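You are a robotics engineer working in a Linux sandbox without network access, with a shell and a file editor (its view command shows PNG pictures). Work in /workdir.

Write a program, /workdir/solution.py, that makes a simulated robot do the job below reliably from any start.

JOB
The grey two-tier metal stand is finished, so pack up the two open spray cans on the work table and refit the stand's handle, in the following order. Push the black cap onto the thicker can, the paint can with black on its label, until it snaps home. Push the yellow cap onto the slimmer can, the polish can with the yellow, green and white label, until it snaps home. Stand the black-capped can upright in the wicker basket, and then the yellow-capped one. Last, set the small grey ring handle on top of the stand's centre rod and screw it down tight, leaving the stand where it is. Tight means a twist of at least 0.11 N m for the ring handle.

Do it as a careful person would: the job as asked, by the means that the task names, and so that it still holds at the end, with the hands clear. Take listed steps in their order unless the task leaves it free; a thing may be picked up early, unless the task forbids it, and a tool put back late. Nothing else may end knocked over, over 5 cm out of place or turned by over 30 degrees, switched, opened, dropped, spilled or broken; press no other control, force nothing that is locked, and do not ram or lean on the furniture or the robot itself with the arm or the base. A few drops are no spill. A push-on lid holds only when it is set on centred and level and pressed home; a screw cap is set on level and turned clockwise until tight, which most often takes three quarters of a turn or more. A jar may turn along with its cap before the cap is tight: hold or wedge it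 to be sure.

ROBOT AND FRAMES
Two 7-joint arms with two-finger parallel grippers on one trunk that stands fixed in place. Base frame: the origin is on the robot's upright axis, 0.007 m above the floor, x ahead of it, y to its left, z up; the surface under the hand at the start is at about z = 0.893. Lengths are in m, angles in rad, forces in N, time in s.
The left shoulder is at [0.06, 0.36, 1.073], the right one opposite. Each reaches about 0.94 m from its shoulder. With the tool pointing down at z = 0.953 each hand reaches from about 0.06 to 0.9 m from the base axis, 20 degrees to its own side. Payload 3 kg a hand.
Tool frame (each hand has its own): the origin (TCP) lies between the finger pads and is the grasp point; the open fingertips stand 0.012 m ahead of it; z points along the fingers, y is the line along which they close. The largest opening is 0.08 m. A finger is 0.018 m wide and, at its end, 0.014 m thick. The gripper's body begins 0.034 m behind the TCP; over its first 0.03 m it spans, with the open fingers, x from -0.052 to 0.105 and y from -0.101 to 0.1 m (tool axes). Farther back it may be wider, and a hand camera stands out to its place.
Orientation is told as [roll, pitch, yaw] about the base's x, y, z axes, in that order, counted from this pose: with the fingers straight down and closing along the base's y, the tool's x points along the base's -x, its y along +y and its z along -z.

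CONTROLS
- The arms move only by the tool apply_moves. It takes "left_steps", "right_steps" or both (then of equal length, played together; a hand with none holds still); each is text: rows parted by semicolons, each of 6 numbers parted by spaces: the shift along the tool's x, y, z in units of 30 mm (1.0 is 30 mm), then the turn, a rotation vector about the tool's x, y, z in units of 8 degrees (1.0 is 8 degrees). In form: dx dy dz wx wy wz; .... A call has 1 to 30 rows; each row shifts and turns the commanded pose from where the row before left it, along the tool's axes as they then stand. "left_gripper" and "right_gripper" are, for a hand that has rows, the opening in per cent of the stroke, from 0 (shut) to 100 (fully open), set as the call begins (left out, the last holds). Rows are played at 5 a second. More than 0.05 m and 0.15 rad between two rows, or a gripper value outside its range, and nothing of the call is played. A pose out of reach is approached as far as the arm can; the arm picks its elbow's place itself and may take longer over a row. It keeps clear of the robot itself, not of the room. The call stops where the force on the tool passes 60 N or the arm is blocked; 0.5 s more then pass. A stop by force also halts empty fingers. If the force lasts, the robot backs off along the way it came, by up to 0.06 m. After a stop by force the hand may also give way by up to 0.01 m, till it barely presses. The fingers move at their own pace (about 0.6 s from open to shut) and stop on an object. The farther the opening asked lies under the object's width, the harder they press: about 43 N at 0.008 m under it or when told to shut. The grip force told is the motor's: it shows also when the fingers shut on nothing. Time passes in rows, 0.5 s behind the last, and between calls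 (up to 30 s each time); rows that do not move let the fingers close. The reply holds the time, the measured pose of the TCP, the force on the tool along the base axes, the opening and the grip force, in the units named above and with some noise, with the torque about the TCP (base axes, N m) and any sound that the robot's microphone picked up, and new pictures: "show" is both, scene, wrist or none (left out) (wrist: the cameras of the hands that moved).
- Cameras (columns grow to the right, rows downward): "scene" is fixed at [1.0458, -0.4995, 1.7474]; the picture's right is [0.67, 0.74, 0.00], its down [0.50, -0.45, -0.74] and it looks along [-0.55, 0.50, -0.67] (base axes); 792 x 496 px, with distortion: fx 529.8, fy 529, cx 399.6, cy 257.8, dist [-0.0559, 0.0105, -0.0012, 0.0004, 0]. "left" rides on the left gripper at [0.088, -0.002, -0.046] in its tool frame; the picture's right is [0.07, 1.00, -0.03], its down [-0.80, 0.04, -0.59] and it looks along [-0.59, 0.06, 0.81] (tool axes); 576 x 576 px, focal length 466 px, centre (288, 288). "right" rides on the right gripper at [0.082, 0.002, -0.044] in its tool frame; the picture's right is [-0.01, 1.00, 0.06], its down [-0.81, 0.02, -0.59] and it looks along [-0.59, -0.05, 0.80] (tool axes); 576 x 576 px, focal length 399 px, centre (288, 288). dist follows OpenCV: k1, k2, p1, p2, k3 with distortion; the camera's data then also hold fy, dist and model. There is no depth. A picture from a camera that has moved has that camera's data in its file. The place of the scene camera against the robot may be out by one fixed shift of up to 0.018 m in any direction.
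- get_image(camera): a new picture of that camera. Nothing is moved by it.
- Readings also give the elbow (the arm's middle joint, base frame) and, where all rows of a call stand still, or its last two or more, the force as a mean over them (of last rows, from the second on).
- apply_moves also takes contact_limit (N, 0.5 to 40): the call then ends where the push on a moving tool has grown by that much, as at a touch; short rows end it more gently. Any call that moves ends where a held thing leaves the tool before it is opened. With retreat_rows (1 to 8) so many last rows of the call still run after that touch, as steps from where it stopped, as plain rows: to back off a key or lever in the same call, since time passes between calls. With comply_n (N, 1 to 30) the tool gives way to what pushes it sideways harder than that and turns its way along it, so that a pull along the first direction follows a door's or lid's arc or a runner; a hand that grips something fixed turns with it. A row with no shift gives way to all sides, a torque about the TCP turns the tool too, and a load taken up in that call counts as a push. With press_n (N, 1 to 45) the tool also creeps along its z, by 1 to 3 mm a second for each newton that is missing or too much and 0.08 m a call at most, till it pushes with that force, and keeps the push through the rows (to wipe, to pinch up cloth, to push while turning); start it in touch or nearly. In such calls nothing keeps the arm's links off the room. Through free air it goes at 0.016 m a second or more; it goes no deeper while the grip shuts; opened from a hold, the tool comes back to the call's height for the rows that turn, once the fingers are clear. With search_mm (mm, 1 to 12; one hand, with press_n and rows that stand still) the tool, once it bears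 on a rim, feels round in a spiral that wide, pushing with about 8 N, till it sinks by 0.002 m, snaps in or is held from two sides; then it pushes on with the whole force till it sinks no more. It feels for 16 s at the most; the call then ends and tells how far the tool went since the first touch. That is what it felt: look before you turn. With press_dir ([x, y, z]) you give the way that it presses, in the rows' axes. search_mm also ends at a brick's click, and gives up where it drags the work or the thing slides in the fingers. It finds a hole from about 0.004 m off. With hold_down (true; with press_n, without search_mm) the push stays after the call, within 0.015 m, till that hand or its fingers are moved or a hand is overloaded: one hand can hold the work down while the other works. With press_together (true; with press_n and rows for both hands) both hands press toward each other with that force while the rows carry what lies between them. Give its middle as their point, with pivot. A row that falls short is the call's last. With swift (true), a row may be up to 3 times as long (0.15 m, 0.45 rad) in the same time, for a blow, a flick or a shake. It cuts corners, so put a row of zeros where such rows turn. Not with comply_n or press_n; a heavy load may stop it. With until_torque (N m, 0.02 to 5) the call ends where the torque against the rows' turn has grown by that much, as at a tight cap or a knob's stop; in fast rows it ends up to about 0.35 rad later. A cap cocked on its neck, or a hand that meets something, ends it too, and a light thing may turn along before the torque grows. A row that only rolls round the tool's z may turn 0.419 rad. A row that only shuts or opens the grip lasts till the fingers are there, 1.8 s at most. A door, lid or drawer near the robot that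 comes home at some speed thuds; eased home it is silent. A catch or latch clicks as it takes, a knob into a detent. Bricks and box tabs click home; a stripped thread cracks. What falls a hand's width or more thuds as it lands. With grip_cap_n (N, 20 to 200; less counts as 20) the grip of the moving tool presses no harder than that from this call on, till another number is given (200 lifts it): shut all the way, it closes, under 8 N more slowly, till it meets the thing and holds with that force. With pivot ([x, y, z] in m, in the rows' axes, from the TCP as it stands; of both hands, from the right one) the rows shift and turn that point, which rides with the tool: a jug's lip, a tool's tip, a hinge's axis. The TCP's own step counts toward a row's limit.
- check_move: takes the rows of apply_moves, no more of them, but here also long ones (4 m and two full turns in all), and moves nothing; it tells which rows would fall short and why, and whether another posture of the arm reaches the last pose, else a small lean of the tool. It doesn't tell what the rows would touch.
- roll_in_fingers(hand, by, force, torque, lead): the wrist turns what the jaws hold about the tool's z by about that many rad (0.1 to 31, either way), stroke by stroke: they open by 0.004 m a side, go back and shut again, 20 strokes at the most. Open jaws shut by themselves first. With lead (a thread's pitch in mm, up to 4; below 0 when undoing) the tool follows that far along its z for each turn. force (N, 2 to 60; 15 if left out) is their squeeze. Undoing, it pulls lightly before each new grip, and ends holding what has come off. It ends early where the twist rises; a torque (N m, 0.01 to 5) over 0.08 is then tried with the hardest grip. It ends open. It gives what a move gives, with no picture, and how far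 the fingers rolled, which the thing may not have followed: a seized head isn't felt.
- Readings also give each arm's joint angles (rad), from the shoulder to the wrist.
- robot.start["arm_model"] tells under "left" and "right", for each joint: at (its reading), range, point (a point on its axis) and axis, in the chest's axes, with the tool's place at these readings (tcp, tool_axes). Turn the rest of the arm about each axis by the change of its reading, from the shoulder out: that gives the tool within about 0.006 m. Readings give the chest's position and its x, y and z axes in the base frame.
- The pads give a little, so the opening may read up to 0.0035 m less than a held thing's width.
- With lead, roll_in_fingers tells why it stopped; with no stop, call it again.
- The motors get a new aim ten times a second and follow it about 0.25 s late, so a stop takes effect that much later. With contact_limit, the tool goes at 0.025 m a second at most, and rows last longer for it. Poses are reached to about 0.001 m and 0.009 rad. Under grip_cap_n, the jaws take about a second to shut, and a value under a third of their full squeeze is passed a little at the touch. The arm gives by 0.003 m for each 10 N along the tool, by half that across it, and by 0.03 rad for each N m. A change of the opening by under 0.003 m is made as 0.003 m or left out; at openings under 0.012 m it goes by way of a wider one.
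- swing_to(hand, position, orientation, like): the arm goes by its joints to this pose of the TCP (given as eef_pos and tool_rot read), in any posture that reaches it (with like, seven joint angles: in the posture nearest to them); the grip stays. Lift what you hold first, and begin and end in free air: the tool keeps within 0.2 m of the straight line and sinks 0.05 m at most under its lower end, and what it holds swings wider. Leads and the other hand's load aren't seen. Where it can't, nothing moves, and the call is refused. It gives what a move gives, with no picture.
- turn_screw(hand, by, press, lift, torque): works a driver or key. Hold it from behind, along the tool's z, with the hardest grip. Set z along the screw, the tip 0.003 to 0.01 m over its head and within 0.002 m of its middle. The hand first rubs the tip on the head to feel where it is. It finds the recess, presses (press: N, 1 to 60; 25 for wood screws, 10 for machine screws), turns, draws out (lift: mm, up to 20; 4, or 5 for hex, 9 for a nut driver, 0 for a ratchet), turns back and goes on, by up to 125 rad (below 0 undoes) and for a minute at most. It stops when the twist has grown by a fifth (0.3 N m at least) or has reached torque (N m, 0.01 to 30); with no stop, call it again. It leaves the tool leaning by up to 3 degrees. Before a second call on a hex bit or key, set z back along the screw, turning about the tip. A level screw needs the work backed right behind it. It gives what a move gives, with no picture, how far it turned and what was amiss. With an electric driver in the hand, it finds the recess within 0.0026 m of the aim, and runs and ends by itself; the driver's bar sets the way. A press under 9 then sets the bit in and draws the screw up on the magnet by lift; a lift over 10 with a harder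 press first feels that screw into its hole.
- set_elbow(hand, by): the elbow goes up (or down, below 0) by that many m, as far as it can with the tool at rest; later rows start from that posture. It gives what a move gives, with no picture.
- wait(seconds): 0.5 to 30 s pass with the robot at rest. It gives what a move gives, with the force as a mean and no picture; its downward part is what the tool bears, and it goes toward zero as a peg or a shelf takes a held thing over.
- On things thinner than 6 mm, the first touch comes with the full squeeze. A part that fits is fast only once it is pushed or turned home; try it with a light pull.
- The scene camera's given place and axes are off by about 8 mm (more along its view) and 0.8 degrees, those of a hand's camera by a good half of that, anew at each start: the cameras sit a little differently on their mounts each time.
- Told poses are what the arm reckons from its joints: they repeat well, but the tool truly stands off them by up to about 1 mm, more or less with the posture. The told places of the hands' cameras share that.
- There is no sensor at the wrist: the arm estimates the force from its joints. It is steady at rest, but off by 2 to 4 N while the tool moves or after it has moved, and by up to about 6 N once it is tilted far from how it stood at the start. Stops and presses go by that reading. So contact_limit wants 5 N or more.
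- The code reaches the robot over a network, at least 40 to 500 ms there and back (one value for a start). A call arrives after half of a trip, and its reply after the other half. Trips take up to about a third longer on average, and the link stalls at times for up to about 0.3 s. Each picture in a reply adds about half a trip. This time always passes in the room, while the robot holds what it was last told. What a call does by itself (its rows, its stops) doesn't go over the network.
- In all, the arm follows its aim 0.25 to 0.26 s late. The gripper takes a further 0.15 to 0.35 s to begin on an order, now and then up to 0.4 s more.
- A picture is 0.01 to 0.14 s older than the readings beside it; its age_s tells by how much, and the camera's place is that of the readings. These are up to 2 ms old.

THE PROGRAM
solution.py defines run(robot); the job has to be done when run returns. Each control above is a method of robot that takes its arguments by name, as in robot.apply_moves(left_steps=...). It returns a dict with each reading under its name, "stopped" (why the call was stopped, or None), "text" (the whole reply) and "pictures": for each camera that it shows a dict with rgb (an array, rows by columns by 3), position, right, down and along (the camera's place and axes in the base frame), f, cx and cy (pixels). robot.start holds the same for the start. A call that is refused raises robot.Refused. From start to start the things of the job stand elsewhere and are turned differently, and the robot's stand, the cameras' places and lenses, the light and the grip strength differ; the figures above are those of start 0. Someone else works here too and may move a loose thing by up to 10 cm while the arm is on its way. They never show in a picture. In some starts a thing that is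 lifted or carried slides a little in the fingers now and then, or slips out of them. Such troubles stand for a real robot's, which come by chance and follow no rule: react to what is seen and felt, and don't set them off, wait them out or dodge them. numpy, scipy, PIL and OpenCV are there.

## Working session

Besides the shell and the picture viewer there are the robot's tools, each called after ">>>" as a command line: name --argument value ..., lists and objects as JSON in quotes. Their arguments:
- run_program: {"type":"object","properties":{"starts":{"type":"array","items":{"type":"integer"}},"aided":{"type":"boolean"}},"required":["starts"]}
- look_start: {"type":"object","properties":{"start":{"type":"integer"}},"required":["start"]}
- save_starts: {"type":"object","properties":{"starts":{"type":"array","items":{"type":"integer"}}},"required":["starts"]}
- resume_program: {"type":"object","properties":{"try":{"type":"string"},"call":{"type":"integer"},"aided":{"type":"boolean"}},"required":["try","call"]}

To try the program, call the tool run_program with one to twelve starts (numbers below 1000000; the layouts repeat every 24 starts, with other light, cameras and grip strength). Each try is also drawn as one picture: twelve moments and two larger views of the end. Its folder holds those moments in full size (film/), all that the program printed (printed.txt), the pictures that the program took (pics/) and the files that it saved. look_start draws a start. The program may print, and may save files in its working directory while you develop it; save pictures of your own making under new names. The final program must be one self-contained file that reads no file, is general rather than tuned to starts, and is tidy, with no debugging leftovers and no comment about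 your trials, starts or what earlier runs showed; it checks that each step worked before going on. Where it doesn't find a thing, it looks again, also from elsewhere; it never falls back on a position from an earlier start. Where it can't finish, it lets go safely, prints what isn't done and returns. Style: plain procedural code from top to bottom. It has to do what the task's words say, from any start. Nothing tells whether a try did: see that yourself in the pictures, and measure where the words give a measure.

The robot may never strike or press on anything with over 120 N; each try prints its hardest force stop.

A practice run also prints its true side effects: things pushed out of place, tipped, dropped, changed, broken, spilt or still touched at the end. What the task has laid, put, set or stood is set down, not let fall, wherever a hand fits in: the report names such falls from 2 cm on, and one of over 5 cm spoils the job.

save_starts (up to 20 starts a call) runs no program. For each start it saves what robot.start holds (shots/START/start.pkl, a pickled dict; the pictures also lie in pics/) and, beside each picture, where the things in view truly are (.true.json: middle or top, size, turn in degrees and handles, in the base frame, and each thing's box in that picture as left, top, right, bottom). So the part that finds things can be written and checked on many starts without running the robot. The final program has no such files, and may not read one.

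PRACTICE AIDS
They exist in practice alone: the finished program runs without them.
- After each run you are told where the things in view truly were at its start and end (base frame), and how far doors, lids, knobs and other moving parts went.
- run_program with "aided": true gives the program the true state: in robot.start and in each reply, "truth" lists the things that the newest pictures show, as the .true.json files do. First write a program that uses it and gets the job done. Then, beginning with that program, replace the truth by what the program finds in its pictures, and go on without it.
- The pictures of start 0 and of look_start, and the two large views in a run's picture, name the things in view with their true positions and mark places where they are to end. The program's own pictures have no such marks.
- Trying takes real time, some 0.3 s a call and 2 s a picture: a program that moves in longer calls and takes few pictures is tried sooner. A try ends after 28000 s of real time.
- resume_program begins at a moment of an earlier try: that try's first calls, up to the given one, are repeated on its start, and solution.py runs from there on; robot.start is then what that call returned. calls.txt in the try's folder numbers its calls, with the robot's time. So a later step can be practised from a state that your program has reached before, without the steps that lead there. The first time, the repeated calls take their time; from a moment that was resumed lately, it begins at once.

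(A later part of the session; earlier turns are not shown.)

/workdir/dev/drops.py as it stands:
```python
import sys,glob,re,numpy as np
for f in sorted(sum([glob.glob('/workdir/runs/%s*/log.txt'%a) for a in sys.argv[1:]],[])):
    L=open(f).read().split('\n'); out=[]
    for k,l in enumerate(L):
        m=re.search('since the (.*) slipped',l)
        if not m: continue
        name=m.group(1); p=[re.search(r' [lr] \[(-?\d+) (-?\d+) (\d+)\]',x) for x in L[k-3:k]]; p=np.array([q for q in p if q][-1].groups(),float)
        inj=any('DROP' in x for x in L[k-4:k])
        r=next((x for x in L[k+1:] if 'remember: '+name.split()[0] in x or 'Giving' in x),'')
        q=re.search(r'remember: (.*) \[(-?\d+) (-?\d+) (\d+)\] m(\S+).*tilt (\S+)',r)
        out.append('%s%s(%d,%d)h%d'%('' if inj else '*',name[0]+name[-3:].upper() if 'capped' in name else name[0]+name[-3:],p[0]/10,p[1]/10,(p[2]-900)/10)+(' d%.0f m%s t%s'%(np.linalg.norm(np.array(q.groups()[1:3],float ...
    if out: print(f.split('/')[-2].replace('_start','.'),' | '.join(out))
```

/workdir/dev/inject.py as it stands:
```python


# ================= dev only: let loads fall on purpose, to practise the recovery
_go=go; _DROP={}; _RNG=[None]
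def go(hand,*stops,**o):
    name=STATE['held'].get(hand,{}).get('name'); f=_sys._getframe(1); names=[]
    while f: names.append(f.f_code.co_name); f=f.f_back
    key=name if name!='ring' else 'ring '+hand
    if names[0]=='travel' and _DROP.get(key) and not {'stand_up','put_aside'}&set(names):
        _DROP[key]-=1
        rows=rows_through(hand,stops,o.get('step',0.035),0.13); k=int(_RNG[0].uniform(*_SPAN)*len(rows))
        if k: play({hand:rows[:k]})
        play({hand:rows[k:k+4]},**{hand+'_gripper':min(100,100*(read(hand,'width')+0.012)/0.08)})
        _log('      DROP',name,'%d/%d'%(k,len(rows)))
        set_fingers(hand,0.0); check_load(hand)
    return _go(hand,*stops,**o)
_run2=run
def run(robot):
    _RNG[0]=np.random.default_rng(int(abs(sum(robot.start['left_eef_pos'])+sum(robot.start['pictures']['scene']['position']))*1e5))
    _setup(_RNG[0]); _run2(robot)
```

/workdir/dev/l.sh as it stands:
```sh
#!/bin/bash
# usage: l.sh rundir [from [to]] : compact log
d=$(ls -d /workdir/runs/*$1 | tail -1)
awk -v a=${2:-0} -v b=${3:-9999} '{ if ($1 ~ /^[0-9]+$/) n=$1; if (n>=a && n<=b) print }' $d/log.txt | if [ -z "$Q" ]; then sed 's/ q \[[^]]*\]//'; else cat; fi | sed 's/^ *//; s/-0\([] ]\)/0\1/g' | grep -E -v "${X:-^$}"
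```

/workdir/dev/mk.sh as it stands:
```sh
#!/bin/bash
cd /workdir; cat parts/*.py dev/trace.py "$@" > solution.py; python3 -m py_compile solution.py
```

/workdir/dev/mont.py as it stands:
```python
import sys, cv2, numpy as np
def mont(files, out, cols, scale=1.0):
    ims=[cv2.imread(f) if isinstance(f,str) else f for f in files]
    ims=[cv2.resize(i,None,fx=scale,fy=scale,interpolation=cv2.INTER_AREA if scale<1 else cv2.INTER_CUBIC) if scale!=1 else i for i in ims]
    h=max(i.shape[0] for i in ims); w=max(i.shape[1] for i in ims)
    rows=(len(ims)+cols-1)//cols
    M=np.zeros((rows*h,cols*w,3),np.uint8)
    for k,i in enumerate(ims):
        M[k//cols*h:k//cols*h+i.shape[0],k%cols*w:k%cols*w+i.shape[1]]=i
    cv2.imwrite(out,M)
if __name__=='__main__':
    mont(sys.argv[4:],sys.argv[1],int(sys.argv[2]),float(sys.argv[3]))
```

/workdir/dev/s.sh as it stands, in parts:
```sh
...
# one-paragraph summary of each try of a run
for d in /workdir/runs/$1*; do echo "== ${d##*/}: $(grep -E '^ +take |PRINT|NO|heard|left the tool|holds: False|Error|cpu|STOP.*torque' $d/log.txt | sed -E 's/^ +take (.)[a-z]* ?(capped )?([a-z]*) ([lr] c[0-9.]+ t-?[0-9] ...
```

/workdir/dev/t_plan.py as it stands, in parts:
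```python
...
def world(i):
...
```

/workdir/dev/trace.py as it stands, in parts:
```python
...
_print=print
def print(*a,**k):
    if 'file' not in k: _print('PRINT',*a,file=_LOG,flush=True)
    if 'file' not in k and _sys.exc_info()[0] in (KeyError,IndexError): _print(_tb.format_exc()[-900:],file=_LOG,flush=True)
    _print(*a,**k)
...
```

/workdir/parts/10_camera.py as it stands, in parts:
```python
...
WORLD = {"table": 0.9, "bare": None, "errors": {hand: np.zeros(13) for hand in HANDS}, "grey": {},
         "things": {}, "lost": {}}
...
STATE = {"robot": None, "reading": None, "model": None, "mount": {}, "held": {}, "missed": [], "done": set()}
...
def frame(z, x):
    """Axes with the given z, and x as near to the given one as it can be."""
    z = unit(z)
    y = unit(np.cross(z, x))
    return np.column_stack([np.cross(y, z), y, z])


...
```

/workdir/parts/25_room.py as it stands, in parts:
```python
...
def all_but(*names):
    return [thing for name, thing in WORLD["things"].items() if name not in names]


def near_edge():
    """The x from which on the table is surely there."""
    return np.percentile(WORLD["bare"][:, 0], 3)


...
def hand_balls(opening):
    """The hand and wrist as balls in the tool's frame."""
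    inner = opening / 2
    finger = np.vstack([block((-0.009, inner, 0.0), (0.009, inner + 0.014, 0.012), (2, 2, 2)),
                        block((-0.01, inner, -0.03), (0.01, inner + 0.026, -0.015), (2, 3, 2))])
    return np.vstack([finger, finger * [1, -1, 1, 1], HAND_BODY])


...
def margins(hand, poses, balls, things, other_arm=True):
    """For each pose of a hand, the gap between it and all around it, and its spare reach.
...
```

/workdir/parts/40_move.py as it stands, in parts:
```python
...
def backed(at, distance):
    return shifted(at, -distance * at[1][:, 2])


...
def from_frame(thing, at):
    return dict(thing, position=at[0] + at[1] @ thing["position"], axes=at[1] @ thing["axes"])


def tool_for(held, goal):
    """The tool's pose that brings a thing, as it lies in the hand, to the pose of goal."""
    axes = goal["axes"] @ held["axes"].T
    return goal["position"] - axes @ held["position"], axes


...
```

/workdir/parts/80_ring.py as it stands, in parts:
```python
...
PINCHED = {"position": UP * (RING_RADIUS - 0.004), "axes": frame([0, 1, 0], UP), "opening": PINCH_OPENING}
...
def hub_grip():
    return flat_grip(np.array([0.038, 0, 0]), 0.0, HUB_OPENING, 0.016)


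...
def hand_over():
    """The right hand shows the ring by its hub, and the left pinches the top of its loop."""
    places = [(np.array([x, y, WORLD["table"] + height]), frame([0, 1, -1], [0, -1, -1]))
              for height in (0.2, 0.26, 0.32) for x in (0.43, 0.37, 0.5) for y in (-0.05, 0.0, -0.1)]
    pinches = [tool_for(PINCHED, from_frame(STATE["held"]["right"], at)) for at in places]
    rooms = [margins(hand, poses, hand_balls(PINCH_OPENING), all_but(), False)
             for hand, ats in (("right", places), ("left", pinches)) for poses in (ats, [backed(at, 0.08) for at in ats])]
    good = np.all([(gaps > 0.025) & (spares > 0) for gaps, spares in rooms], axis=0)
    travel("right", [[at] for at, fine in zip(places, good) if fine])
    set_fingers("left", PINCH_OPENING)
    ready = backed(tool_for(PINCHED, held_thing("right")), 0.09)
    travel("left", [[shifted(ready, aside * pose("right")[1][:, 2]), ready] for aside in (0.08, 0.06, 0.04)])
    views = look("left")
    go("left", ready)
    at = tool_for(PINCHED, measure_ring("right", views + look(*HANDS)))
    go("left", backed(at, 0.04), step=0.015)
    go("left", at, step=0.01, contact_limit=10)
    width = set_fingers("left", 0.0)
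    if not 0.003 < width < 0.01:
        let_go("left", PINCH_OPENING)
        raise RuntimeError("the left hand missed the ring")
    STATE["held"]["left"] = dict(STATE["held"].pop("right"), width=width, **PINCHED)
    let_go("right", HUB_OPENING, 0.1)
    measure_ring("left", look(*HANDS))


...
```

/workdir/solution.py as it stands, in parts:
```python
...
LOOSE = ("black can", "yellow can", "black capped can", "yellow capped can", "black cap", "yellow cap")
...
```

```bash
cd /workdir/dev && export OMP_NUM_THREADS=1 OPENBLAS_NUM_THREADS=1; (python3 t_pack.py "range(12)" > ../tmp/o1.txt &  python3 t_pack.py "range(36,48)" > ../tmp/o2.txt; wait); cat ../tmp/o1.txt ../tmp/o2.txt | sed -E 's/ ->\[[^]]*\]s[-0-9.]*/>/g; s/\| hub.* ([0-9.]+s)/\1/' | grep -E "NONE|c[4-9]|c3.[5-9]|> .*>.*>.*>"; cat > t_x.py <<'E'
from t_pack import *
for i in STARTS:
    world(i); TH=WORLD['things']
    for n in LOOSE: TH.pop(n,None)
    STATE['held']={'right':hub_grip()}; TH.pop('ring'); s='%d e%.2f '%(i,near_edge())
    for x in(0.58,0.54,0.5,0.46):
        ok=[]
        for height in (0.14,0.2,0.26):
          for y in(-0.05,0,-0.1):
            at=(np.array([x,y,WORLD['table']+height]),frame([0,1,-1],[0,-1,-1])); p=tool_for(PINCHED,from_frame(STATE['held']['right'],at))
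            R=[margins(h,[a,backed(a,0.09)],hand_balls(.04),all_but(),False) for h,a in(('right',at),('left',p))]
            if min(r[0].min() for r in R)>0.025 and min(r[1].min() for r in R)>0.01: ok.append((height,y))
        s+=' %d'%len(ok)+('(%.2f,%.2f)'%ok[0] if ok else '')
    print(s)
E
python3 t_x.py | awk 'NR%3==0'
```

```text
 6 bcap:r c1.4 t-45 ycap:l c0.3 t-0 | bcan:r c3.7 t-84> | ycan:r c2.4 t-74> 4.1s
10 bcan:r c2.1 t-45> bcap:r c0.5 t-30 ycan:r c5.6 t-82> ycap:r c1.7 t-60 | bcan:r c3.1 t-82> | ycan:r c2.0 t-74> 10.4s
2 e0.43  7(0.14,-0.10) 7(0.14,-0.10) 7(0.14,-0.10) 7(0.14,-0.10)
5 e0.43  7(0.14,-0.10) 6(0.20,-0.05) 7(0.14,-0.10) 7(0.14,-0.10)
8 e0.39  6(0.20,-0.05) 7(0.14,-0.10) 7(0.14,-0.10) 7(0.14,-0.10)
11 e0.43  7(0.14,-0.10) 7(0.14,-0.10) 7(0.14,-0.10) 7(0.14,-0.10)
38 e0.39  6(0.14,-0.10) 6(0.14,-0.10) 7(0.14,-0.10) 7(0.14,-0.10)
41 e0.43  6(0.20,-0.05) 6(0.20,-0.05) 6(0.20,-0.05) 6(0.20,-0.05)
44 e0.36  6(0.20,-0.05) 6(0.20,-0.05) 6(0.20,-0.05) 6(0.20,-0.05)
47 e0.36  7(0.14,-0.10) 7(0.14,-0.10) 7(0.14,-0.10) 7(0.14,-0.10)
```

```bash
cd /workdir && sed -i 's/for x in (0.43, 0.37, 0.5) for y/for x in (0.56, 0.5, 0.44) for y/' parts/80* && cat > tmp/cfg.py <<'E'
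_SPAN=(0.15,0.65)
def _setup(rng):
    _DROP.update({'black capped can':1,'yellow capped can':1,'black cap':1,'yellow cap':1,'ring right':1,'ring left':1})
_print2=print; _SEEN=[]
def print(*a,**k):
    if 'file' in k or 'Trying' not in a[0]: return _print2(*a,**k)
    _print('PRINT',*a,file=_LOG,flush=True)
E
dev/mk.sh dev/inject.py tmp/cfg.py
```

```text
(no output)
```

>>> run_program --starts '[67,68,69,70,74,75,76,77]' --aided true

```text
start 67: the program ran to its end; ended at 657 s after 310 calls; force stops 0; side effects: spray paint was dropped, not set down; polish aerosol/cap was dropped, not set down; spray paint/cap was dropped, not set down; spray can was let fall 22 cm into its place; picture: runs/035_start67/film.png
truly, at the start (base frame, m): spray can middle [0.861, -0.071, 0.991], turned -73.0 degrees; furniture polish can middle [0.641, -0.046, 1.0], turned -175.0 degrees; wicker basket top [0.554, -0.305, 0.909], turned -179.0 degrees; two-tier stand middle [0.473, 0.412, 1.051], turned -87.0 degrees
truly, at the end (base frame, m): spray can middle [0.776, -0.221, 0.991], turned -66.0 degrees; furniture polish can middle [0.639, -0.049, 1.0], turned -175.0 degrees; wicker basket top [0.554, -0.305, 0.909], turned -179.0 degrees; two-tier stand middle [0.473, 0.412, 1.051], turned -87.0 degrees
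Not done: stand the black-capped can in the basket.
Not done: stand the yellow-capped can in the basket.
Not done: screw the ring handle onto the stand.

start 68: the program ran to its end; ended at 738 s after 339 calls; force stops 0; side effects: polish aerosol/cap was dropped, not set down; spray paint/cap was dropped, not set down; polish aerosol was dropped, not set down; furniture polish can was let fall 10 cm into its place; picture: runs/035_start68/film.png
truly, at the start (base frame, m): spray can middle [0.795, -0.013, 0.983], turned 10.0 degrees; furniture polish can middle [0.642, -0.128, 0.995], turned 53.0 degrees; wicker basket top [0.583, -0.333, 0.899], turned -176.0 degrees; two-tier stand middle [0.588, 0.379, 1.041], turned -3.0 degrees
truly, at the end (base frame, m): spray can middle [0.681, -0.369, 0.99], turned 7.0 degrees; furniture polish can middle [0.657, -0.16, 0.997], turned 29.0 degrees; wicker basket top [0.583, -0.334, 0.899], turned -176.0 degrees; two-tier stand middle [0.588, 0.379, 1.041], turned -3.0 degrees
Giving up, since the yellow capped can was not found.
Not done: stand the yellow-capped can in the basket.
Not done: screw the ring handle onto the stand.

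start 69: the program ran to its end; ended at 273 s after 95 calls; force stops 0; side effects: spray paint/cap was dropped, not set down; polish aerosol/cap was dropped, not set down; picture: runs/035_start69/film.png
truly, at the start (base frame, m): spray can middle [0.896, -0.17, 0.996], turned 133.0 degrees; furniture polish can middle [0.774, -0.253, 0.998], turned -34.0 degrees; wicker basket top [0.554, -0.427, 0.915], turned 176.0 degrees; two-tier stand middle [0.583, 0.293, 1.057], turned -7.0 degrees; lid middle [0.526, -0.184, 0.933], turned 137.0 degrees; ring handle middle [0.502, 0.106, 0.913], turned 39.0 degrees
truly, at the end (base frame, m): spray can middle [0.897, -0.171, 0.996], turned 135.0 degrees; furniture polish can middle [0.774, -0.253, 0.998], turned -34.0 degrees; wicker basket top [0.554, -0.427, 0.915], turned 176.0 degrees; two-tier stand middle [0.583, 0.293, 1.057], turned -7.0 degrees
Not done: push the yellow cap onto the polish can.
Not done: stand the black-capped can in the basket.
Not done: stand the yellow-capped can in the basket.
Not done: screw the ring handle onto the stand.

start 70: the program ran to its end; ended at 1376 s after 624 calls; force stops 0; side effects: polish aerosol/cap was dropped, not set down; spray paint was dropped, not set down; stand/cap was dropped, not set down; picture: runs/035_start70/film.png
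truly, at the start (base frame, m): spray can middle [0.7, -0.18, 0.989], turned -88.0 degrees; furniture polish can middle [0.742, -0.078, 1.005], turned 2.0 degrees; wicker basket top [0.559, -0.38, 0.914], turned 176.0 degrees; two-tier stand middle [0.613, 0.339, 1.056], turned 3.0 degrees; lid middle [0.517, -0.144, 0.93], turned 138.0 degrees
truly, at the end (base frame, m): spray can middle [0.45, -0.418, 0.997], turned -12.0 degrees; furniture polish can middle [0.59, -0.41, 1.013], turned -123.0 degrees; wicker basket top [0.558, -0.386, 0.914], turned 173.0 degrees; two-tier stand middle [0.627, 0.35, 1.056], turned 1.0 degrees; ring handle middle [0.627, 0.35, 1.242], turned -42.0 degrees; lid middle [0.45, -0.418, 1.075], turned -153.0 degrees; lid middle [0.59, -0.41, 1.107], turned 95.0 degrees

start 74: the program ran to its end; ended at 210 s after 97 calls; force stops 0; side effects: none; picture: runs/035_start74/film.png
truly, at the start (base frame, m): spray can middle [0.905, -0.229, 1.0], turned -53.0 degrees; furniture polish can middle [0.891, -0.093, 1.006], turned 41.0 degrees; wicker basket top [0.649, -0.576, 0.936], turned 55.0 degrees; two-tier stand middle [0.649, 0.356, 1.057], turned 100.0 degrees
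truly, at the end (base frame, m): spray can middle [0.676, -0.001, 1.0], turned 15.0 degrees; furniture polish can middle [0.891, -0.093, 1.006], turned 41.0 degrees; wicker basket top [0.649, -0.576, 0.936], turned 55.0 degrees; two-tier stand middle [0.649, 0.356, 1.057], turned 100.0 degrees
Not done: push the yellow cap onto the polish can.
Not done: stand the black-capped can in the basket.
Not done: stand the yellow-capped can in the basket.
Not done: screw the ring handle onto the stand.

start 75: the program ran to its end; ended at 1165 s after 543 calls; force stops 0; side effects: none; picture: runs/035_start75/film.png
truly, at the start (base frame, m): spray can middle [0.934, -0.139, 0.989], turned -108.0 degrees; furniture polish can middle [0.799, -0.046, 1.002], turned 140.0 degrees; wicker basket top [0.545, -0.357, 0.91], turned 174.0 degrees; two-tier stand middle [0.608, 0.355, 1.052], turned -91.0 degrees; lid middle [0.517, -0.111, 0.927], turned 138.0 degrees; lid middle [0.567, 0.053, 0.929], turned 134.0 degrees; ring handle middle [0.517, 0.165, 0.908], turned 89.0 degrees; wicker basket middle [0.545, -0.357, 0.965], turned 174.0 degrees
truly, at the end (base frame, m): spray can middle [0.473, -0.349, 0.997], turned -38.0 degrees; furniture polish can middle [0.573, -0.359, 1.01], turned 43.0 degrees; wicker basket top [0.538, -0.391, 0.91], turned 176.0 degrees; two-tier stand middle [0.611, 0.356, 1.052], turned -90.0 degrees; lid middle [0.473, -0.349, 1.078], turned -19.0 degrees; lid middle [0.573, -0.359, 1.105], turned -13.0 degrees
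Giving up, since the ring was not found.
Not done: screw the ring handle onto the stand.

start 76: the program ran to its end; ended at 168 s after 55 calls; force stops 0; side effects: none; picture: runs/035_start76/film.png
truly, at the start (base frame, m): spray can middle [0.903, -0.186, 0.979], turned 159.0 degrees; furniture polish can middle [0.787, 0.168, 0.981], turned -68.0 degrees; wicker basket top [0.626, -0.322, 0.899], turned -179.0 degrees; two-tier stand middle [0.72, 0.414, 1.04], turned 176.0 degrees
truly, at the end (base frame, m): spray can middle [0.717, -0.078, 0.979], turned 139.0 degrees; furniture polish can middle [0.787, 0.168, 0.981], turned -68.0 degrees; wicker basket top [0.626, -0.322, 0.899], turned -179.0 degrees; two-tier stand middle [0.72, 0.414, 1.04], turned 176.0 degrees
Not done: push the black cap onto the paint can.
Not done: push the yellow cap onto the polish can.
Not done: stand the black-capped can in the basket.
Not done: stand the yellow-capped can in the basket.
Not done: screw the ring handle onto the stand.

start 77: the program ran to its end; ended at 550 s after 167 calls; force stops 0; side effects: spray paint/cap was dropped, not set down; picture: runs/035_start77/film.png
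truly, at the start (base frame, m): spray can middle [0.673, 0.03, 0.977], turned -156.0 degrees; furniture polish can middle [0.837, 0.019, 0.996], turned 167.0 degrees; wicker basket top [0.719, -0.55, 0.92], turned 94.0 degrees; two-tier stand middle [0.499, 0.38, 1.043], turned -175.0 degrees; ring handle middle [0.537, 0.187, 0.899], turned 44.0 degrees
truly, at the end (base frame, m): spray can middle [0.673, 0.03, 0.977], turned -156.0 degrees; furniture polish can middle [0.837, 0.019, 0.996], turned 167.0 degrees; wicker basket top [0.719, -0.55, 0.92], turned 94.0 degrees; two-tier stand middle [0.5, 0.382, 1.043], turned -175.0 degrees; lid middle [0.582, 0.038, 0.921], turned 41.0 degrees; lid middle [0.714, 0.21, 0.917], turned 125.0 degrees; ring handle middle [0.537, 0.187, 0.899], turned 44.0 degrees; white paint lid middle [0.928, 0.149, 0.99], turned 114.0 degrees; white paint tin middle [0.928, 0.149, 0.94], turned 114.0 degrees
While clearing the left hand: there is no room for the black cap.
While clearing the left hand: the left hand did not reach its place.
Not done: push the black cap onto the paint can.
Not done: push the yellow cap onto the polish can.
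Not done: stand the black-capped can in the basket.
Not done: stand the yellow-capped can in the basket.
Not done: screw the ring handle onto the stand.
```

```bash
cd /workdir/dev; python3 drops.py 035; for d in ../runs/035*; do echo "== ${d##*/}: $(grep -E 'PRINT|leant' $d/log.txt | grep -v slipped | sed -E 's/PRINT Trying again, since//; s/^ *([0-9]+) .*(the [a-z]+ [a-z]+ leant.{0,28}).*/\1 \2/' | uniq -c | awk '{$1=$1};1' | paste -sd'|' | cut -c1-600)"; done
```

```text
035.67 bcap(54,11)h18 d19 m.74 t90/90 | ycap(59,2)h26 d8 m.88 t90/90 | bCAN(69,-23)h36 d8 m.56 t0/0
035.68 bcap(60,2)h20 d5 m.81 t0/0 | ycap(59,-10)h27 d2 m.89 t0/0 | bCAN(76,-9)h30 d9 m.57 t0/0 | yCAN(62,-14)h30 d3 m.56 t0/0 | *yCAN(62,-14)h30 LOST
035.69 bcap(76,-14)h22 d4 m.87 t0/0 | ycap(72,-22)h26 d38 m.87 t90/90
035.70 *bcan(56,-13)h24 d5 m.79 t0/0 | bcap(51,-14)h20 d3 m.89 t0/0 | ycap(66,-4)h27 d10 m.71 t90/90 | *ycap(66,4)h34 d14 m.73 t0/90 | bCAN(45,-35)h33 d11 m.75 t90/90 | yCAN(66,-24)h31 d6 m.81 t90/90 | *yCAN(65,-11)h11 d15 m.76 t90/90 | ring(52,11)h4 d2 m.87 t95/95 | ring(60,18)h38 d14 m.87 t95/50
035.74 bcap(70,-10)h21 d2 m.85 t0/0
035.75 bcap(67,-12)h17 d6 m.83 t0/0 | ycap(73,-1)h26 d6 m.70 t90/90 | bCAN(52,-29)h35 d24 m.70 t90/90 | yCAN(57,-25)h30 d9 m.71 t90/90 | ring(50,9)h8 d6 m.82 t95/95 | ring(60,18)h37 LOST
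035.76 bcap(70,-5)h22 d26 m.78 t0/0
035.77 bcap(59,-11)h19 d8 m.87 t0/0 | *bcap(65,-4)h22 d12 m.68 t0/180
== 035_start67: 11 no hand can get at the black capped can.|1 PRINT Not done: stand the black-capped can in the basket.|1 PRINT Not done: stand the yellow-capped can in the basket.|1 PRINT Not done: screw the ring handle onto the stand.
== 035_start68: 1 PRINT Giving up, since the yellow capped can was not found.|1 PRINT Not done: stand the yellow-capped can in the basket.|1 PRINT Not done: screw the ring handle onto the stand.
== 035_start69: 11 no hand can get at the yellow cap.|1 PRINT Not done: push the yellow cap onto the polish can.|1 PRINT Not done: stand the black-capped can in the basket.|1 PRINT Not done: stand the yellow-capped can in the basket.|1 PRINT Not done: screw the ring handle onto the stand.
== 035_start70: 1 the yellow cap lies the other way round.|1 the stand is not where it should be.
== 035_start74: 12 there is no room for the yellow cap.|1 PRINT Not done: push the yellow cap onto the polish can.|1 PRINT Not done: stand the black-capped can in the basket.|1 PRINT Not done: stand the yellow-capped can in the basket.|1 PRINT Not done: screw the ring handle onto the stand.
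== 035_start75: 1 the yellow cap lies the other way round.|1 the yellow capped can is not where it should be.|1 the yellow cap has come off its can.|1 PRINT Giving up, since the ring was not found.|1 PRINT Not done: screw the ring handle onto the stand.
== 035_start76: 11 no hand can get at the black cap.|1 PRINT Not done: push the black cap onto the paint can.|1 PRINT Not done: push the yellow cap onto the polish can.|1 PRINT Not done: stand the black-capped can in the basket.|1 PRINT Not done: stand the yellow-capped can in the basket.|1 PRINT Not done: screw the ring handle onto the stand.
== 035_start77: 2 the black cap lies the other way round.|2 the black cap did not go onto its can.|1 the right hand did not reach its place.|5 the right hand finds no free way.|1 PRINT While clearing the left hand: there is no room for the black cap.|1 163 the left forearm leant on something, up to 24 N st|1 PRINT While clearing the left hand: the left hand did not reach its place.|1 164 the left forearm leant on something, up to 9 N sto|1 166 the left forearm leant on something, up to 13 N st|1 PRINT Not done: push the black cap onto the paint can.|1 PRINT Not done: push the yellow cap onto the polish can.|1
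```

```bash
cd /workdir/dev && export X='point_camera|park|look_round|measure_basket|raise_elbow|check_load|go<take|let_go|survey|first_look|go<go<travel'; t(){ n=$(./l.sh $1 | grep -n -m1 -E "$2" | cut -d: -f1); echo "== $1"; ./l.sh $1 | head -$((n+${4:-0})) | tail -$3 | cut -c1-150; }; t 035_start74 "no room" 7; t 035_start67 "no hand" 4; t 035_start69 "no hand" 4; t 035_start76 "no hand" 4; t 035_start77 "did not reach" 42; python3 mont.py ../tmp/a.png 3 0.6 $(for s in 67 68 69 75 76 77; do ls ../runs/035_start$s/film/* | sed -n 12p; done)
```

```text
== 035_start74
76 t172 set_fingers<snap_cap<cap_can r [678 0 1141] [0 0 127] F [0 0 -1] Tz0.14 w79.5
take yellow cap r c1.4 t-45 r c1.4 t-45
81 t182 look<take<take r [523 55 1005] [0 45 119] F [-1 0 -1] Tz0.35 w79.5
remember: yellow cap [553 4 907] m0.97 s1.004 err[-0.3 2.1 0.6] tilt 0.0/0 
83 t186 take<take<fetch_cap r [553 4 944] [0 45 119] F [0 2 0] Tz0.26 w79.5
84 t188 set_fingers<take<take r [553 4 944] [0 45 119] F [0 1 3] Tz0.22 w52.5
PRINT Trying again, since there is no room for the yellow cap.
== 035_start67
remember: black capped can [775 -220 901] m0.56 s1.005 err[-0.6 0.7 0.2] tilt 0.0/0 
remember: basket [555 -306 903] m1.00 s0.996 err[0.7 -0.8 1.7] tilt 0.5/0 
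take black capped can
PRINT Trying again, since no hand can get at the black capped can.
== 035_start69
PRINT Trying again, since the yellow cap slipped out of the fingers.
remember: yellow cap [644 151 934] m0.87 s0.912 err[-2.5 -0.3 0.5] tilt 90.0/90 
take yellow cap
PRINT Trying again, since no hand can get at the yellow cap.
== 035_start76
PRINT Trying again, since the black cap slipped out of the fingers.
remember: black cap [938 68 889] m0.78 s0.993 err[363.3 171.7 -0.9] tilt 0.0/0 
take black cap
PRINT Trying again, since no hand can get at the black cap.
== 035_start77
remember: black cap [598 -232 923] m0.82 s0.934 err[3.6 7.0 3.4] tilt 80.0/90 
PRINT Trying again, since the black cap lies the other way round.
take black cap l c0.8 t11 r c0.8 t-36
84 t206 look<take<take l [606 -188 1013] [10 -5 -121] F [2 0 -1] Tz0.08 w80.1
remember: black cap [597 -234 923] m0.83 s0.934 err[2.4 4.8 3.4] tilt 80.0/90 
86 t211 take<take<fetch_cap l [614 -204 929] [10 -5 -121] F [-1 0 0] Tz-0.06 w80.1
87 t213 set_fingers<take<take l [614 -204 929] [10 -5 -121] F [-1 -1 0] Tz-0.07 w60.3
route: NO (8.6s)
route: NO (8.4s)
route: NO (8.6s)
route: NO (8.9s)
route: NO (8.8s)
route: NO (9.5s)
93 t257 look<watch<set_cap_on r [565 -303 1191] [-12 -42 80] F [-1 0 3] Tz-0.03 w80.1
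measure_load: [-46.6 0.0 4.6] sup 0 | black cap [668 22 1092] m-1.00 s0.934 err[-1.5 -3.9 -5.3] tilt 12.3/170 
remember: black can [674 35 893] m0.66 s0.934 err[1.2 5.5 -0.2] tilt 0.0/0 
94 t258 go<go<set_cap_on l [674 33 1120] [0 87 -110] F [-2 3 2] Tz-0.54 w60.3
95 t260 touch_down<set_cap_on<cap_can l [674 33 1101] [-1 88 -112] F [-1 2 3] Tz-0.35 w60.3 STOP 3 (left hand): touch
97 t263 touch_down<set_cap_on<cap_can l [674 33 1101] [-1 88 -111] F [-2 1 3] Tz-0.53 w60.3 STOP 2 (left hand): touch
99 t266 touch_down<set_cap_on<cap_can l [673 33 1101] [-1 88 -111] F [-2 1 2] Tz-0.68 w60.3 STOP 2 (left hand): touch
101 t269 rise<set_cap_on<cap_can l [673 33 1161] [-1 88 -111] F [-1 2 0] Tz-0.53 w60.3
PRINT Trying again, since the black cap did not go onto its can.
route: NO (6.5s)
route: NO (6.7s)
route: NO (6.9s)
route:  (3.9s)
in_reach: NO [374 64 1069][98 6 21][-22 25 94] 
107 t299 look<watch<set_cap_on r [556 -294 1189] [-28 -39 96] F [0 -1 2] Tz-0.21 w80.1
measure_load: [-46.6 0.0 4.6] sup 0 | black cap [675 36 1102] m-1.00 s0.934 err[-1.4 -3.4 -6.3] tilt 0.1/178 
remember: black can [674 36 893] m0.71 s0.934 err[1.3 5.6 -0.2] tilt 0.0/0 
108 t301 go<go<set_cap_on l [673 33 1119] [-1 87 -111] F [-2 2 1] Tz-0.35 w60.3
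109 t303 touch_down<set_cap_on<cap_can l [673 34 1101] [10 87 -101] F [-1 2 2] Tz-0.24 w60.3 STOP 3 (left hand): touch
111 t306 touch_down<set_cap_on<cap_can l [674 33 1101] [11 87 -99] F [-2 3 2] Tz-0.39 w60.3 STOP 2 (left hand): touch
113 t309 touch_down<set_cap_on<cap_can l [673 33 1101] [1 87 -110] F [-2 3 2] Tz-0.53 w60.3 STOP 2 (left hand): touch
115 t312 rise<set_cap_on<cap_can l [673 33 1161] [0 87 -110] F [-2 2 0] Tz-0.51 w60.3
PRINT Trying again, since the black cap did not go onto its can.
route: NO (6.3s)
route: NO (6.3s)
route:  (5.4s)
in_reach: NO [375 74 1068][97 -4 24][-24 9 97] 
route:  (3.6s)
PRINT Trying again, since the right hand did not reach its place.
```

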